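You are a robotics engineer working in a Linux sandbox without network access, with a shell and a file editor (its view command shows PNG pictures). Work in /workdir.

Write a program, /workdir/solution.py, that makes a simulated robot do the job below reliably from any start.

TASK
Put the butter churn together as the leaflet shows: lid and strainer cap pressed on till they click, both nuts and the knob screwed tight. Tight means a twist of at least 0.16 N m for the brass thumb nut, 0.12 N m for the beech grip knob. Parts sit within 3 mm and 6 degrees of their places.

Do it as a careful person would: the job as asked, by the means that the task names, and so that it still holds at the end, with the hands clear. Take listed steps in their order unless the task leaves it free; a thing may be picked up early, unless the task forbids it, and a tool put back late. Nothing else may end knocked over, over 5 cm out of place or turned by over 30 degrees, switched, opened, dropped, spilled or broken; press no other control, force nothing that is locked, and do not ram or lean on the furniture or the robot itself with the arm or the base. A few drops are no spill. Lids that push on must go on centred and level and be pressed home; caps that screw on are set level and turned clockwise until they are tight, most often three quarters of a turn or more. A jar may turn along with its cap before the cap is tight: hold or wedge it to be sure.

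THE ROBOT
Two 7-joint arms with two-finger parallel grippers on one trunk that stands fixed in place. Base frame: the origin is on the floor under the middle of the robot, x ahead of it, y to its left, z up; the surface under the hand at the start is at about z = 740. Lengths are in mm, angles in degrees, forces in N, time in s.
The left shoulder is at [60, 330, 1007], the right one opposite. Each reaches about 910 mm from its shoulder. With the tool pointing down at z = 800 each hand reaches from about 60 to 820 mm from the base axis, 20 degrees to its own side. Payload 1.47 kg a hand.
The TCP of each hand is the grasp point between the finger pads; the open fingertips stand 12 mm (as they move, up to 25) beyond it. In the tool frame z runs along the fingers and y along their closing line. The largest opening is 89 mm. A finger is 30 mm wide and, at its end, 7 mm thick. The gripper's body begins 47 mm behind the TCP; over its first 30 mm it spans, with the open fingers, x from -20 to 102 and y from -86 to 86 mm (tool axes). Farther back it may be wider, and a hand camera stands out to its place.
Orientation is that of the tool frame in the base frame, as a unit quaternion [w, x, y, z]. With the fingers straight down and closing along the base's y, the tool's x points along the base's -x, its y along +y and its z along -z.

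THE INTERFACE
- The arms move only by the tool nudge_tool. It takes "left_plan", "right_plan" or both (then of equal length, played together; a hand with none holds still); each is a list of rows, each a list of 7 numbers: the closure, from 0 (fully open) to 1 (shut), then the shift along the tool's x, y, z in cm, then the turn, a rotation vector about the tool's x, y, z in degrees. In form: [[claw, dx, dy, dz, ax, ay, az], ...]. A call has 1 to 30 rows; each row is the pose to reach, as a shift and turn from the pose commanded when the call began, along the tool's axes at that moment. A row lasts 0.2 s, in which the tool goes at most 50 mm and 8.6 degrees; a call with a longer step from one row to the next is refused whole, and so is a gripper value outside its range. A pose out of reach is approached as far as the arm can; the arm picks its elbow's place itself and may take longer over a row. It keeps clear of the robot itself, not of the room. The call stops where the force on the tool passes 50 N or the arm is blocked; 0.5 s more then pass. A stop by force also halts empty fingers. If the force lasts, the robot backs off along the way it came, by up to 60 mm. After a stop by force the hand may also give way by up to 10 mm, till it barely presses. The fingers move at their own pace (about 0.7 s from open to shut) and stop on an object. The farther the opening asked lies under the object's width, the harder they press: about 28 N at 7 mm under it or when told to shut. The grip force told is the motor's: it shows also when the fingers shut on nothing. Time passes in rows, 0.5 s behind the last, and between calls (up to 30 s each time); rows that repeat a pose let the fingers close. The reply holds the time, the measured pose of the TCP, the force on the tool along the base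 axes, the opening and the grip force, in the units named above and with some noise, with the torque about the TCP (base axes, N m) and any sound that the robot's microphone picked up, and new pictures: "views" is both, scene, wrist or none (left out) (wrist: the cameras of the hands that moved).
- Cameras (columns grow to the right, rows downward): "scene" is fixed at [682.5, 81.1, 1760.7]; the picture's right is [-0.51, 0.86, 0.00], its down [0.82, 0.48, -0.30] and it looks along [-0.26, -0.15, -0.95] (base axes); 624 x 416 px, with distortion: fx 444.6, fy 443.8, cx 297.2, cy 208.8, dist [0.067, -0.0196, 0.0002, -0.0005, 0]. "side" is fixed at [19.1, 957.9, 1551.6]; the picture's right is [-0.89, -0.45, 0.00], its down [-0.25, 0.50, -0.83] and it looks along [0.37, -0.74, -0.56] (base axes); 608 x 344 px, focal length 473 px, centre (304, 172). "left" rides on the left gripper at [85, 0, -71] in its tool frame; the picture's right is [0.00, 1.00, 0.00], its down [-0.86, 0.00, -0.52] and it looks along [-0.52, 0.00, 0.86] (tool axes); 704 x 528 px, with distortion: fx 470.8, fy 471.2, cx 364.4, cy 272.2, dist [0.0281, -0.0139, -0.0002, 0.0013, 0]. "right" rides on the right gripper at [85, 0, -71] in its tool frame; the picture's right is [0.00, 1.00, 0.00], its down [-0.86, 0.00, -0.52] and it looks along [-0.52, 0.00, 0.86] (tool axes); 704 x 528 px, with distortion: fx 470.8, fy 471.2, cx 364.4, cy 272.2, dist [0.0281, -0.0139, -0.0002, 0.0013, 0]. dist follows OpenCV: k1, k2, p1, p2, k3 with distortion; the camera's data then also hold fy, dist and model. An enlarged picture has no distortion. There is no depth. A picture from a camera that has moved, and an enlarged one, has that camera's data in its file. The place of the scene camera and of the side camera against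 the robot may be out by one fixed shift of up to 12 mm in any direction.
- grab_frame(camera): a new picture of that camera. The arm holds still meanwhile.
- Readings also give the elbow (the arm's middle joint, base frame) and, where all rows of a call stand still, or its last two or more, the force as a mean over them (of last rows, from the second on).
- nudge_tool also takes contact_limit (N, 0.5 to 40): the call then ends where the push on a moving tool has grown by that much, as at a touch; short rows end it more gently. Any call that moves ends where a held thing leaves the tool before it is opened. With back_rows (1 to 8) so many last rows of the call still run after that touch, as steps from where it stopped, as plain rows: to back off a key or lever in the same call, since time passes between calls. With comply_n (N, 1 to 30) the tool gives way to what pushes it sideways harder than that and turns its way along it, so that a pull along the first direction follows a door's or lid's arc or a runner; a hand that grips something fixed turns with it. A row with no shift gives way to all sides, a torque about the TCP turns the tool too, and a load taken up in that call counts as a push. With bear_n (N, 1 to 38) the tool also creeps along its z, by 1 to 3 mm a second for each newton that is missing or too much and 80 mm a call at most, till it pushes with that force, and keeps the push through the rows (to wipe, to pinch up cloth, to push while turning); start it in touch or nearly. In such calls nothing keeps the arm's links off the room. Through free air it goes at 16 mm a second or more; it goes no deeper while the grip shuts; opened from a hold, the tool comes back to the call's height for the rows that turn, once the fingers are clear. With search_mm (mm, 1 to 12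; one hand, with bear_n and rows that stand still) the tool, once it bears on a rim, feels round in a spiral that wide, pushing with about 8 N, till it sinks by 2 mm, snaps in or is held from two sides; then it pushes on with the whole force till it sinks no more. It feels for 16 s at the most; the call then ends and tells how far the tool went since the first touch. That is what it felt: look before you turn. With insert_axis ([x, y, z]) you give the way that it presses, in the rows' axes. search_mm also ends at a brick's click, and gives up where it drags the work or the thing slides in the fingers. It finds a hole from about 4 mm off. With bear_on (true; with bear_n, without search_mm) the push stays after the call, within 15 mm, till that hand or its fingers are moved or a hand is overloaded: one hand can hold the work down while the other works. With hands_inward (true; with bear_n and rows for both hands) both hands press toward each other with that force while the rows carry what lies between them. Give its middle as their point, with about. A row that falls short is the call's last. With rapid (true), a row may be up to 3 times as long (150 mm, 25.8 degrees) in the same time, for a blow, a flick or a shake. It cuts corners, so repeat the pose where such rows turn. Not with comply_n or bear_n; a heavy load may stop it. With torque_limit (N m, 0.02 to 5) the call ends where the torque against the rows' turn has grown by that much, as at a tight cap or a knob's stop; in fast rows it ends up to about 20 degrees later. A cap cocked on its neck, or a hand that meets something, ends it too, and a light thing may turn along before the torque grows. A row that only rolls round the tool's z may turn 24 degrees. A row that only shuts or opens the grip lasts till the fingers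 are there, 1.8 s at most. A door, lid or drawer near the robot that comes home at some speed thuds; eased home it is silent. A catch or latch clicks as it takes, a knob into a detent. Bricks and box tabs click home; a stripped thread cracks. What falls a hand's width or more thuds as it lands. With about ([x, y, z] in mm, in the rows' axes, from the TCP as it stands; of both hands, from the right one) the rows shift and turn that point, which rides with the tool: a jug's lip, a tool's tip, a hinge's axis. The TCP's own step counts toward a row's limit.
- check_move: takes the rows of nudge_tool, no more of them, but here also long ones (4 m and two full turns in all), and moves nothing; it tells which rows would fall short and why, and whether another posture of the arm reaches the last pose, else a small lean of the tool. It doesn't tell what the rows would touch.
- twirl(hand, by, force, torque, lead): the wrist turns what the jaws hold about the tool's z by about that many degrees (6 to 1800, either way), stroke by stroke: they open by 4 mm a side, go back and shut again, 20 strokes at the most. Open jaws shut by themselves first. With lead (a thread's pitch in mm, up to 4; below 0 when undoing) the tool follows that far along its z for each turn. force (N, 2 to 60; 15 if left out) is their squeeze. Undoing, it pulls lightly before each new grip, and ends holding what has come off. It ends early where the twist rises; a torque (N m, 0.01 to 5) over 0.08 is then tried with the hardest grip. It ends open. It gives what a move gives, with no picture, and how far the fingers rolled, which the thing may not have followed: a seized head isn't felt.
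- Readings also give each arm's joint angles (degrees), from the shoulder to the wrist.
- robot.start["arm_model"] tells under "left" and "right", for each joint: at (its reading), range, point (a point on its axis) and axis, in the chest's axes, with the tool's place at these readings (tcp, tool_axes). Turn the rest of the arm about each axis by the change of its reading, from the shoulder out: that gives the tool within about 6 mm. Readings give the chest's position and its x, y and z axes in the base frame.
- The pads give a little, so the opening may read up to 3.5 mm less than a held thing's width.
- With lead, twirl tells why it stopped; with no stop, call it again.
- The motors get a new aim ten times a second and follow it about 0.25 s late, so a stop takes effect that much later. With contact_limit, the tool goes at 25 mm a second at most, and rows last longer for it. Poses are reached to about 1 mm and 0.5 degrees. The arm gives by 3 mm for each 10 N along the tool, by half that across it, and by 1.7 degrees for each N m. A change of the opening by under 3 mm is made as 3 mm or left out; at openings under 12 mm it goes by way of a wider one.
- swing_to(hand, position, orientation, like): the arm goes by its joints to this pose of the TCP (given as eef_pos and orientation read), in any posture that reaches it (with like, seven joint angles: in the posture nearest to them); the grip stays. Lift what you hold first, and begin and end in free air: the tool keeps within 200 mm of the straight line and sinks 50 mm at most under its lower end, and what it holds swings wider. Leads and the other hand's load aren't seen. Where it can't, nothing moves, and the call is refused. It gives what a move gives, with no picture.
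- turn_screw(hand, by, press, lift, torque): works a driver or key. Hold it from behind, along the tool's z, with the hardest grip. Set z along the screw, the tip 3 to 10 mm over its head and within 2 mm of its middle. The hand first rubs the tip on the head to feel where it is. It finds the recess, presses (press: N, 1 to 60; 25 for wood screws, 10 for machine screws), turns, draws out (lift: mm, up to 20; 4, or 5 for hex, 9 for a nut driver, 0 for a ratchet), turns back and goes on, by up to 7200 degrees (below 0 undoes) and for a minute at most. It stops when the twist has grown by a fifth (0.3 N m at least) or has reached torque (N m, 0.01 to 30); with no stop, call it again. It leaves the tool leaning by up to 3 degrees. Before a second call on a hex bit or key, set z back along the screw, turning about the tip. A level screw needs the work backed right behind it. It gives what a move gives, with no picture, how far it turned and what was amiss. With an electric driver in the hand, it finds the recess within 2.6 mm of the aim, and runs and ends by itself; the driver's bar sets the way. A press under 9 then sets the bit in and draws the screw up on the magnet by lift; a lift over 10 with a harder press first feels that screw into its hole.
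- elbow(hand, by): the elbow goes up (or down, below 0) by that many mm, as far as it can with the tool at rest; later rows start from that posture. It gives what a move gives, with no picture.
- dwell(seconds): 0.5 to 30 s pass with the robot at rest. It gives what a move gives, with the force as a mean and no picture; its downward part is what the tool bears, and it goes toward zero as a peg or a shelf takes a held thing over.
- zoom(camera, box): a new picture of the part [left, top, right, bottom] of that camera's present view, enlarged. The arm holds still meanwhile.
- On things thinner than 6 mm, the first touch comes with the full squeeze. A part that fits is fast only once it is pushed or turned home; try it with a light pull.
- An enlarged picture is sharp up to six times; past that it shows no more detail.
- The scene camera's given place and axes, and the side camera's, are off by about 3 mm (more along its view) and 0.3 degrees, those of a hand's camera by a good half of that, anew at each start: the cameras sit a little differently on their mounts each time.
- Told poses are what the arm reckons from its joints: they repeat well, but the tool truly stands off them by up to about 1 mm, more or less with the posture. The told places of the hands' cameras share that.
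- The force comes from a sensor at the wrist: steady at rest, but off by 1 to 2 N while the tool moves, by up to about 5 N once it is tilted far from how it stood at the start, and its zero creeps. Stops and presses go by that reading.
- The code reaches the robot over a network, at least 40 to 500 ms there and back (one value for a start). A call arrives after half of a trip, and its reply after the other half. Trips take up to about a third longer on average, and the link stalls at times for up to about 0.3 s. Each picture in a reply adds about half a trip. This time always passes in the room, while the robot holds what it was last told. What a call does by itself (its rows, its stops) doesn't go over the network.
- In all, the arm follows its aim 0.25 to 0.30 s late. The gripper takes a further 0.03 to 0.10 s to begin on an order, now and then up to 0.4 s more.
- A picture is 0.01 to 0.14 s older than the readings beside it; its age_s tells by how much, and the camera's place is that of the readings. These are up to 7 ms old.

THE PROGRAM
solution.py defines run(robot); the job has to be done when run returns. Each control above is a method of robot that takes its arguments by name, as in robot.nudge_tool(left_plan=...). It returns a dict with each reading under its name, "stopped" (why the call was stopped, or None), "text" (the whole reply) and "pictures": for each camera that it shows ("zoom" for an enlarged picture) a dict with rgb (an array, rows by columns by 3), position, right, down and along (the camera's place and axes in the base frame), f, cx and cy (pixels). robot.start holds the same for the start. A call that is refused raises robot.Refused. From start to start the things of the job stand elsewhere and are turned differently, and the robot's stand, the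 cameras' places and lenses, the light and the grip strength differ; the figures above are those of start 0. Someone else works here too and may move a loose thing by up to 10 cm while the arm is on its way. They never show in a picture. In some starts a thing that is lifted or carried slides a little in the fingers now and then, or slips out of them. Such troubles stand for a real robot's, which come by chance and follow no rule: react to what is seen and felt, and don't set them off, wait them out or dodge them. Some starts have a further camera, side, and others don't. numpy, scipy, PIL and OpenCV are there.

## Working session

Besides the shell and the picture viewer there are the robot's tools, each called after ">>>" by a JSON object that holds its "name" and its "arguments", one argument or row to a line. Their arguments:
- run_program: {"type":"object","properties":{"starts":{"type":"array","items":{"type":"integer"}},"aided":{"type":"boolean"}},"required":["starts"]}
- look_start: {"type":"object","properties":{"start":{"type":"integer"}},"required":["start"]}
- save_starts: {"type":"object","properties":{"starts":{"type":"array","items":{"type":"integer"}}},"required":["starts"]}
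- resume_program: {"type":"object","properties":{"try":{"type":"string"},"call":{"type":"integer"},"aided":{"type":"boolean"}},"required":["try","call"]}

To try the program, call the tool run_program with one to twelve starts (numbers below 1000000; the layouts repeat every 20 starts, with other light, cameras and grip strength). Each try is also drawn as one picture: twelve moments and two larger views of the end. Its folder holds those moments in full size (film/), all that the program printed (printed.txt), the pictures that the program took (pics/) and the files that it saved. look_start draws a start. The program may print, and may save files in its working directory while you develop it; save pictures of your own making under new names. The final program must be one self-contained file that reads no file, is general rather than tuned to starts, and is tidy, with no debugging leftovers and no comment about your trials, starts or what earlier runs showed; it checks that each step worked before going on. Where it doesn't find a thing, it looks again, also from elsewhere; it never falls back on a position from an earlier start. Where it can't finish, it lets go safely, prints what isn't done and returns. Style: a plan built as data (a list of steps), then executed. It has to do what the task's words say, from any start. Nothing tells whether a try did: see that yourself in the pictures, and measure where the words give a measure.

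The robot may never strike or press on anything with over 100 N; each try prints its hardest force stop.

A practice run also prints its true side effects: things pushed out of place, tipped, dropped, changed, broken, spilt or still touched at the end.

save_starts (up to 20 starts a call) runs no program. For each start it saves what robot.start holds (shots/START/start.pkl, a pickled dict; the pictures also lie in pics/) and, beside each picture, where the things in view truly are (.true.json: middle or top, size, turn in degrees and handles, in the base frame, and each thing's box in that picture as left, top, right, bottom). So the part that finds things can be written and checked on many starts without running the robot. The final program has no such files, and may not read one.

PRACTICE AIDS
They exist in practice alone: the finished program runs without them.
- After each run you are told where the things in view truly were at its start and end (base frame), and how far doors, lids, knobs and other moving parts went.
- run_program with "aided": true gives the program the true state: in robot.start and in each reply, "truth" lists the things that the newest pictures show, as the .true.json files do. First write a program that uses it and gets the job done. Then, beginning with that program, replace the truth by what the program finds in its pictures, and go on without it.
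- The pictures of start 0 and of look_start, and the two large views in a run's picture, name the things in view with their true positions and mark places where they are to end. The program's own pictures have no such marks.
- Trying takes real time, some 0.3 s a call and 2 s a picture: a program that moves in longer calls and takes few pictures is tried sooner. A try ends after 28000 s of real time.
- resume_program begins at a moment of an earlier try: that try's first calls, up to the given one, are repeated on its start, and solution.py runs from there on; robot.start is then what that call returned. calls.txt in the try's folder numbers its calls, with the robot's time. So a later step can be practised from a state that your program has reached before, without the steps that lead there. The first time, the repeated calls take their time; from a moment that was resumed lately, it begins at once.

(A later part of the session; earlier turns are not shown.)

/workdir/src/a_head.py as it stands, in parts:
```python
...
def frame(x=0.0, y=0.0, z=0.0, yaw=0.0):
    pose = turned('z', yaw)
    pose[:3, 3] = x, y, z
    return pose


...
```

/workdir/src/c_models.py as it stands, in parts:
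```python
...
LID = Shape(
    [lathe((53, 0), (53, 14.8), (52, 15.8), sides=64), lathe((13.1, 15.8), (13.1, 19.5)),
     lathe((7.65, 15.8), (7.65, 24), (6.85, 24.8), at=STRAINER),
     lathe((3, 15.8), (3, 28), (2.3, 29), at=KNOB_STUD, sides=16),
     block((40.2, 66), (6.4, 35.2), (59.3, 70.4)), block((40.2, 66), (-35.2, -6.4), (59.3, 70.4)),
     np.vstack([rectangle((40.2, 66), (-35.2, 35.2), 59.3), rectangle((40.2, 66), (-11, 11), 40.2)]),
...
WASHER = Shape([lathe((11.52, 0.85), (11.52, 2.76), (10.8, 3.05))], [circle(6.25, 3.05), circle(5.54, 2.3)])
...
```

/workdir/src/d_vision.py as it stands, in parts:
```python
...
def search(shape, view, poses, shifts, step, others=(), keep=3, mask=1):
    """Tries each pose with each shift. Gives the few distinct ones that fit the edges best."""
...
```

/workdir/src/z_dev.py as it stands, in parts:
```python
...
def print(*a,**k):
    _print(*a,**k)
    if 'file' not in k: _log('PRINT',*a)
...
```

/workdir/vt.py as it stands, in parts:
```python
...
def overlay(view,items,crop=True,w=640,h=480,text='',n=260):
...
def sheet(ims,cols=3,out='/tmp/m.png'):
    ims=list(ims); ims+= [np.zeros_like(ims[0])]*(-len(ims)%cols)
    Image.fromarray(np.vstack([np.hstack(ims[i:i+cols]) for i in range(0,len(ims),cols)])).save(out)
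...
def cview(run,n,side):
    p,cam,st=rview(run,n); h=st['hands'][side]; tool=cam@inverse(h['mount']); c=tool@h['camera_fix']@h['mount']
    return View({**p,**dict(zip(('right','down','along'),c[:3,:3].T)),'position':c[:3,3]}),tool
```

```bash
cd /workdir && for d in runs/03[0-9]* runs/04[02]*; do [ -f $d/log.txt ] || continue; python3 - $d <<'E'
import sys,re
d=sys.argv[1]; out=[]; n=0; F=''
for l in open(d+'/log.txt'):
    m=re.search(r'grip ([a-z ]+) ([\d.]+) d \[([^\]]*)\] \[([^\]]*)\].*F ([\d.]+)',l)
    if m:
        n+=1; v=[float(x) for x in m[3].split()]; r=[float(x) for x in m[4].split()]; F=m[5]
        if max(map(abs,v))>1.5 or max(map(abs,r))>2.5: out.append('%s(%s|%s)'%(m[1].split()[-1],','.join('%.0f'%x for x in v),','.join('%.0f'%x for x in r)))
    if 'slipped' in l: out.append('SLIP:'+l.split('the ')[1].split(' slipped')[0])
if n>3: print(d[5:],n//2,F,' '.join(out))
E
done; ./lr 042_start133 300 420 175 | grep -E "SLIP|bearing bar" | head -14
```

```text
030_start100 5 26.1 pinion(-3,0,2|0,-2,-0) pinion(2,-0,-2|0,1,-0) wheel(-0,0,-4|0,-14,-0)
030_start103 6 27.9 SLIP:first nut
031_start0 5 27.9 washer(1,-0,-0|0,6,-0) pinion(-2,0,1|-0,-2,0) wheel(-0,0,-1|-0,-6,-0)
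031_start101 6 27.7 washer(-0,0,1|-0,-3,-0) pinion(-2,0,2|-0,-2,0) wheel(-0,-0,-2|0,-6,0)
031_start102 7 28.0 washer(2,0,-2|0,3,-0) wheel(-0,0,-2|-0,-9,0)
031_start104 3 27.9 
032_start102 7 27.7 wheel(-1,-0,-1|0,-7,-0) wheel(-1,-0,-1|0,-6,-0)
033_start0 8 28.3 nut(-0,-0,-4|0,0,-0) nut(-0,-0,-12|-0,-0,-0)
033_start101 8 28.1 nut(-0,-0,1|-0,-3,-0)
033_start102 8 28.5 nut(2,-1,6|0,-0,-0) nut(6,-4,15|1,12,-0)
033_start104 8 28.0 nut(-0,1,5|0,-0,0)
034_start105 11 27.6 pinion(1,2,-1|-0,-0,0) pinion(1,2,-1|-0,0,0) pinion(0,2,-1|-0,0,0)
034_start106 10 28.0 lid(-0,0,6|-0,1,0) wheel(-2,0,-0|-0,-5,-0)
034_start107 11 28.2 lid(0,0,6|-0,1,-0)
034_start108 5 21.7 
034_start109 10 28.0 lid(-0,0,6|-0,-0,0) pinion(1,0,-2|-0,0,0)
034_start110 2 26.2 SLIP:washer
035_start108 10 21.7 
035_start111 10 28.0 
035_start112 7 28.0 lid(0,0,6|-1,0,-0) bar(-0,-0,2|-0,0,0) SLIP:second nut
035_start113 11 27.4 
035_start114 12 27.6 dasher(0,0,3|0,-0,-0) wheel(4,-0,0|0,4,0) knob(-1,0,0|-0,-6,0)
035_start115 11 27.7 knob(-1,0,0|-0,-4,-0)
040_start108 10 21.8 
042_start115 10 27.9 
042_start128 11 22.7 
042_start130 11 27.8 washer(0,0,-5|0,-1,-0)
042_start131 10 27.9 
042_start132 10 28.1 pinion(-0,0,0|-0,-0,8) wheel(-1,0,-0|0,-3,-0)
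042_start133 5 25.0 dasher(-0,-0,3|0,-0,-0) SLIP:lid SLIP:lid SLIP:lid SLIP:lid wheel(-3,-0,-0|0,-5,-0) SLIP:bearing bar
 302 580 STEP put_on ('bearing bar',)
 302 580 choose bearing bar tilt 0 [18.0] [393.2 -207.7 769.5 -79.8]
 307 591 sight bearing bar 0.98 [392.4 -208.1 740.1 10.2] TRUE [393. -208. 740. 10.]
 307 591 choose bearing bar tilt 0 [18.0] [392.4 -208.1 769.5 -79.8]
 310 596 sight bearing bar 0.92 [392.4 -208.2 739.5 10.2] TRUE [393. -208. 740. 10.]
 313 601 SLIP bearing bar [392.9 -207.6 942.8 -79.8 0.2] nudge_tool
 313 601 PRINT Trouble: the bearing bar slipped out of the fingers.
 327 616 MISS bearing bar 0.27 [476. -51.9 938.9 -87.4 0.1] TRUE [385. -216. 740. -151. 90.]
 328 616 none bearing bar 0.33 [384.4 -217. 740. 29.] 
 329 616 none bearing bar 0.24 [577.5 -312.9 746.9 105.1] 
 330 616 none bearing bar 0.30 [398.6 -209.2 740. 29.] 
 331 616 none bearing bar 0.32 [378.5 -206.2 740. 29.] 
 332 616 none bearing bar 0.30 [408. -203. 740. 29.] 
 333 616 none bearing bar 0.33 [390.7 -215.6 740. 45.9] 
```

```bash
cd /workdir && for s in 128 130; do n=$(grep "PRINT Trouble" runs/042_start$s/log.txt | head -1 | awk '{print $1}'); ./lr 042_start$s $((n-14)) $((n+75)) 175 | grep -E "washer|PRINT|free" | head -16; echo; done; n=$(grep "PRINT Trouble" runs/042_start132/log.txt | head -1 | awk '{print $1}'); ./lg 042_start132 200 | awk -v a=$((n-10)) -v b=$((n+48)) '$1>=a && $1<=b' | grep -E "lid|PRINT|hold|touch" | cut -c1-170
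```

```text
 112 265 sight washer 0.84 [638.8 -343.7 754.1 114.7] TRUE [639. -344. 754. -65.]
 112 265 choose washer tilt 0 [18.0] [638.8 -343.7 776.6 -155.3]
 115 270 sight washer 0.86 [638.8 -343.8 754.2 114.6] TRUE [639. -344. 754. -65.]
 121 284 grip washer 0.97 d [-0.1 0.1 -0.1] [-0. -0.1] at [0.1 -0. 24.6] w 23.1 F 22.8 [477.7 35.2 958.2 -29.8 0.8] TRUE [477. 35. 958. 151. 1.]
 126 295 grip washer 0.43 d [-0.1 0.1 -0.2] [0. 0.1] at [0.1 -0. 24.6] w 23.1 F 22.9 [478.3 34.1 893.8 -28.7 0.1] TRUE [478. 34. 893. 152.]
 126 295 PRINT Trouble: the washer cannot be made out in the fingers.
 140 313 STEP put_on ('washer',)
 140 313 free_spot [420. -300.1 764.3 -90.]
 150 344 choose washer tilt 0 [18.0] [420. -300.4 762.5 -110.]
 153 350 found washer 0.74 0.48 [418.5 -300. 739.8 -0.2] TRUE [419. -300. 740. 0.]
 153 350 choose washer tilt 0 [18.0] [418.5 -300. 762.2 -110.2]
 156 356 sight washer 0.75 [418.6 -300.1 740. -0.2] TRUE [419. -300. 740. 0.]
 162 368 grip washer 0.95 d [0.1 0.1 0.2] [-0. -0.1] at [0.1 -0. 27.7] w 22.1 F 23.2 [477.7 32.1 957.9 -14.2 0.4] TRUE [478. 32. 958. -15.]
 167 379 grip washer 0.68 d [0.1 0. 0.2] [0. 0. -0.] at [0.1 -0. 27.7] w 22.1 F 23.6 [476.9 34.4 890.1 -14.1 0.3] TRUE [478. 34. 890. -15.]
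 167 379 lower_onto ('washer', True, 'off', ([0.5, 0.5, -0.2]), ([476.8, 34.5, 915.6, -123.7, -0.3]), ([0.1, -0.3, 0.7]))
 172 385 sight washer 0.75 [476.3 33.5 889. -13.7 0.3] TRUE [478. 34. 890. -15.]

 114 307 sight washer 0.89 [622.1 -247.4 754.1 78.3] TRUE [622. -249. 754. -102.]
 114 307 choose washer tilt 0 [9.2] [622.1 -247.4 776.6 -211.7]
 117 312 sight washer 0.89 [621.7 -247.1 753.1 78.2] TRUE [622. -249. 754. -102.]
 123 324 grip washer 0.90 d [0. 0.1 -4.6] [0. -0.9 -0. ] at [-1.1 -0. 26. ] SLID w 22.0 F 28.0 [490.3 25.8 963. 46.9 1. ] TRUE [491. 24. 964. -135. 1.]
 128 335 grip washer 0.19 d [-0. -0.1 -0. ] [-0. 0.] at [-1.1 0.1 21.5] w 22.0 F 27.7 [490.2 27. 896. 46.8 0.2] TRUE [490. 26. 897. -135. 1.]
 128 335 PRINT Trouble: the washer cannot be made out in the fingers.
 142 352 STEP put_on ('washer',)
 142 352 free_spot [599.9 -339.1 764.5 -90. 0.6]
 148 376 choose washer tilt 0 [18.0] [600.1 -340.8 762.5 -110.]
 150 378 found washer 0.83 0.51 [600. -339.4 739.7 0.1] TRUE [600. -341. 740. 18.]
 150 378 choose washer tilt 0 [18.0] [600. -339.4 762.2 -109.9]
 153 384 sight washer 0.84 [599.9 -339.5 739.4 0.2] TRUE [600. -341. 740. 18.]
 159 396 grip washer 0.96 d [0. 0.1 -0.1] [0. -0.1] at [-0.4 0. 28.1] w 23.2 F 27.8 [490.5 26.7 957.3 -42.9 0.4] TRUE [491. 25. 958. -25.]
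 164 406 grip washer 0.79 d [0. 0.1 -0.1] [-0. -0.1] at [-0.4 0. 28.1] w 23.2 F 28.2 [490.1 27.8 898.3 -43.1 0.3] TRUE [491. 26. 899. -26.]
 165 424 lower_onto ('washer', True, 'off', ([1.6, -0.2, 7.2]), ([491.3, 27.5, 922.3, -153.8, 0.1]), ([1.3, 1.9, 6.2]))
 170 430 sight washer 0.78 [490.9 26.9 889.1 -44.7 0.8] TRUE [492. 26. 890. -25.]

 242 531 sight lid 0.54 [495.6 -8.6 870.4 -92.6 0. ] TRUE [496.4 -11.5 870. -94. 0. ]
 245 539 PRINT Trouble: the left hand has no hold of the lid.
 257 563 found lid 0.70 [496.4 -12.6 870.3 -94.5 0. ] TRUE [497.5 -11.5 870. -95. 0. ]
 264 580 sight lid 0.77 [495. -11.1 868.6 -94.9 0. ] TRUE [497.5 -11.5 870. -95. 0. ]
 267 589 hold_churn (5.6, ([1. , 0.8, 0.9]), ([27., 12., -8., 120., 61., 53., 64.]))
 270 594 sight lid 0.58 [495.8 -11.4 870.2 -94.6 0. ] TRUE [496.4 -11.5 870. -94. 0. ]
```

```bash
cd /workdir && grep -n "PRINT Trouble" runs/042_start132/log.txt | cut -c1-60; ./lr 042_start132 150 245 170 | grep -E "sight lid|lower_onto|STEP|grip crank|sight crank" | tail -17;  n=$(grep "PRINT Trouble" runs/042_start132/log.txt | sed -n 2p | awk '{print $1}'); ./lr 042_start132 $((n-20)) $((n+22)) 150| grep -E " lid|hold"; cat > /tmp/t5.py <<E
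exec(open('vt.py').read())
ims=[]
for run,n,side,shape,pose in [('042_start128',126,'right',WASHER,frame(478.3,34.1,893.8)),('042_start130',128,'right',WASHER,frame(490.2,27,896)),('042_start132',242,'left',LID,frame(495.6,-8.6,870.4,-92.6)),('042_start132',264,'left',LID,frame(495,-11.1,868.6,-94.9))]:
    v,tool=cview(run,n,side); ims.append(overlay(v,[(shape,pose)],crop=False,w=640,h=480,text=f'{run} {n}'))
sheet(ims,2)
E
python3 /tmp/t5.py
```

```text
110: 245   539 PRINT Trouble: the left hand has no hold of t
137: 362   815 PRINT Trouble: the left hand has no hold of t
 169 387 sight crank wheel 0.78 [607.6 -174.5 740.1 -81.9] TRUE [608.4 -174.6 740. -82.]
 175 401 grip crank wheel 0.74 d [-0.6 0. -0.4] [0.1 -3. -0. ] at [-1. -0. 25.6] SLID w 15.6 F 27.9 [547.3 -23. 995.9 -87.2 86.9] TRUE [548.8 -68.5 932. -89. 87. ]
 176 401 sight lid 0.68 [495.9 -11.8 870.8 -93.8] TRUE [496.4 -11.5 870. -94.]
 180 412 grip crank wheel 0.57 d [0.1 0. -0. ] [0. -0.] at [-1.5 0. 25.2] w 15.6 F 27.7 [495.3 -24.7 936.7 103.4 90.2] TRUE [498.4 -90.5 873. 124. 90. ]
 180 412 lower_onto ('crank wheel', True, 'off', ([0.3, 0.1, -1.1]), ([489.6, -105.6, 908.1, -94. , 93.2]), ([-1. , 0. , 2.2]))
 184 419 sight lid 0.59 [496.1 -11.3 870.9 -93.6] TRUE [496.4 -11.5 870. -94.]
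 185 419 sight crank wheel 0.71 [495.1 -24.6 937. 46.7 90.3] TRUE [480.5 -80.6 873. -2. 90. ]
 186 422 STEP put_on ('bearing bar',)
 201 452 sight lid 0.89 [495.5 -12.3 871.5 -93.8] TRUE [496.4 -11.5 870. -94.]
 205 463 lower_onto ('bearing bar', True, 'off', ([0.3, 0.5, -0.8]), ([492.1, -64.8, 971.8, -183.9, 0.1]), ([0.2, 0.1, -1. ]))
 209 470 sight lid 0.90 [495.8 -12.2 871.6 -93.9] TRUE [496.4 -11.5 870. -94.]
 211 473 STEP put_on ('first nut',)
 226 500 sight lid 0.85 [495.5 -12.3 871.3 -93.7] TRUE [496.4 -11.5 870. -94.]
 230 509 lower_onto ('first nut', True, 'off', ([0.2, 0. , 4.8]), ([468.1, -63.9, 987.5, -138.9, -0.1]), ([0.4, -0.1,]))
 234 515 sight lid 0.83 [495.6 -12.4 871.2 -93.8] TRUE [496.4 -11.5 870. -94.]
 236 518 STEP screw_tight ('first nut', Screw(width=22.6, height=11.3, deeper=6.5, twist=0.16))
 242 531 sight lid 0.54 [495.6 -8.6 870.4 -92.6] TRUE [496.4 -11.5 870. -94.]
 343 775 sight lid 0.88 [495.8 -11.8 871.4 -94.] TRUE [496.4 -11.5 870. -94.]
 351 791 sight lid 0.84 [495.7 -11.9 871.5 -94.1] TRUE [496.4 -11.5 870. -94.]
 359 807 sight lid 0.53 [495.9 -7.8 870.8 -92.4] TRUE [496.4 -11.5 870. -94.]
 362 815 PRINT Trouble: the left hand has no hold of the lid.
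 373 838 found lid 0.68 [496.4 -12.3 870.7 -94.2] TRUE [497.5 -11.5 870. -95.]
 380 855 sight lid 0.77 [494.9 -10.8 868.5 -94.8] TRUE [497.5 -11.5 870. -95.]
 383 864 hold_churn (5.6, ([0.9, 0.5, 1.4]), ([24., 12., -4., 120., 60., 53., 65.]))
```

View /tmp/m.png

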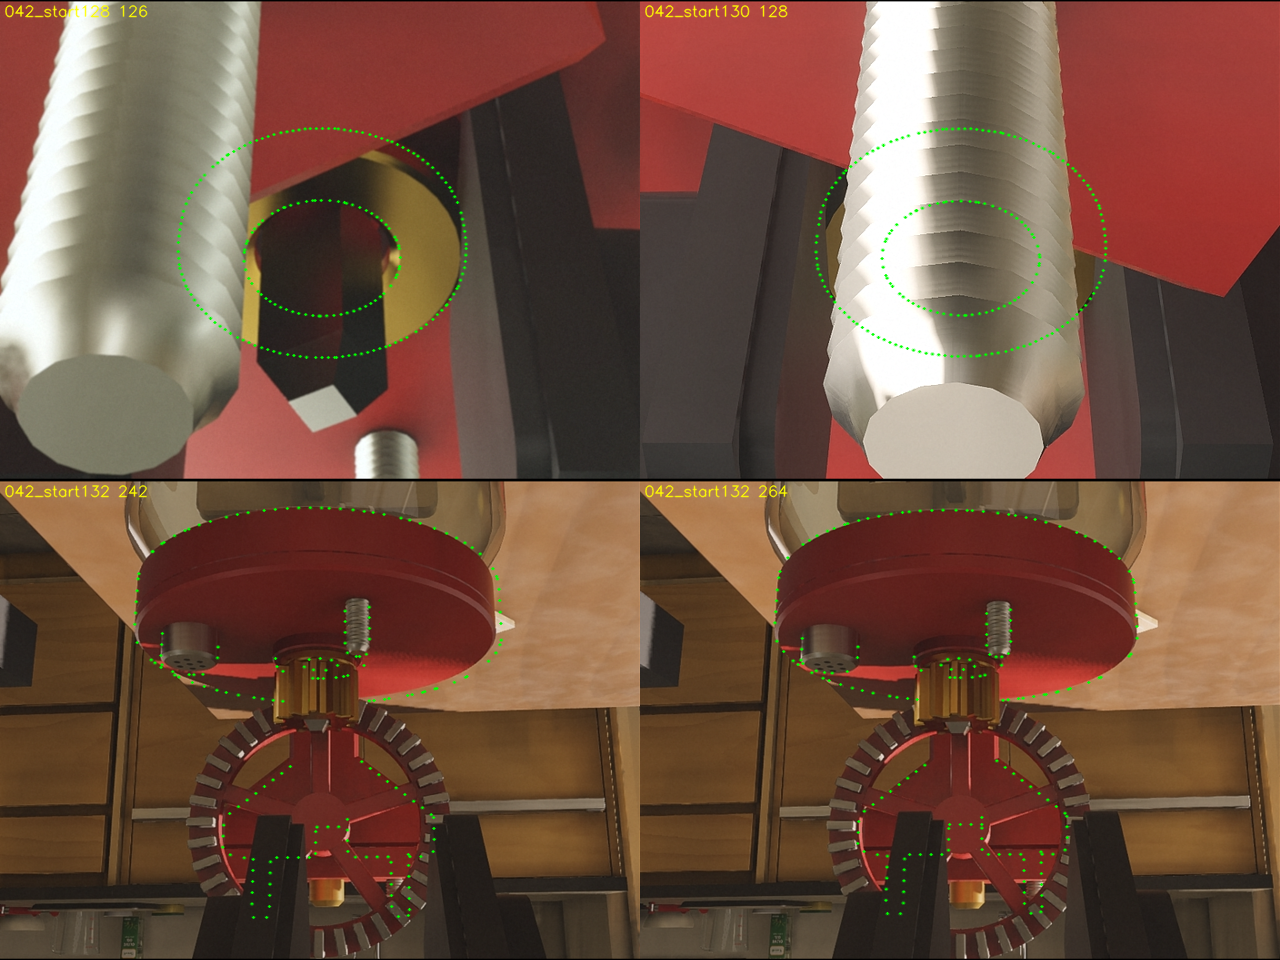

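```bash
cd /workdir; ls; cat build.sh; wc -l src/*
```

```text
__pycache__
ba.json
ba.py
ba_run.py
build.sh
dev.py
ed.py
exp21.py
lg
lib0.py
lr
mont.py
pics
pk.py
proto0.py
runs
shots
solution.py
src
src_v1
src_v2
start0
t2.py
tab.py
tr
vt.py
#!/bin/bash
# usage: build.sh [dev|fast [runs/NNN_startS/state_CCCC.pkl]]
cd /workdir
cat src/[a-y]_*.py > solution.py
if [ -n "$1" ]; then
  if [ "$1" = fast ]; then echo "_FAST=True"; else echo "_FAST=False"; fi >> solution.py
  if [ -n "$2" ]; then python3 -c "print('import pickle as _p; _STATE=_p.loads(%r)'%open('$2','rb').read())"; else echo "_STATE=None"; fi >> solution.py
  cat src/z_dev.py >> solution.py
fi
python3 -m py_compile solution.py
   52 src/a_head.py
  111 src/b_shape.py
   81 src/c_models.py
  201 src/d_vision.py
  252 src/e_hand.py
  302 src/f_parts.py
  412 src/g_job.py
  111 src/z_dev.py
 1522 total
```

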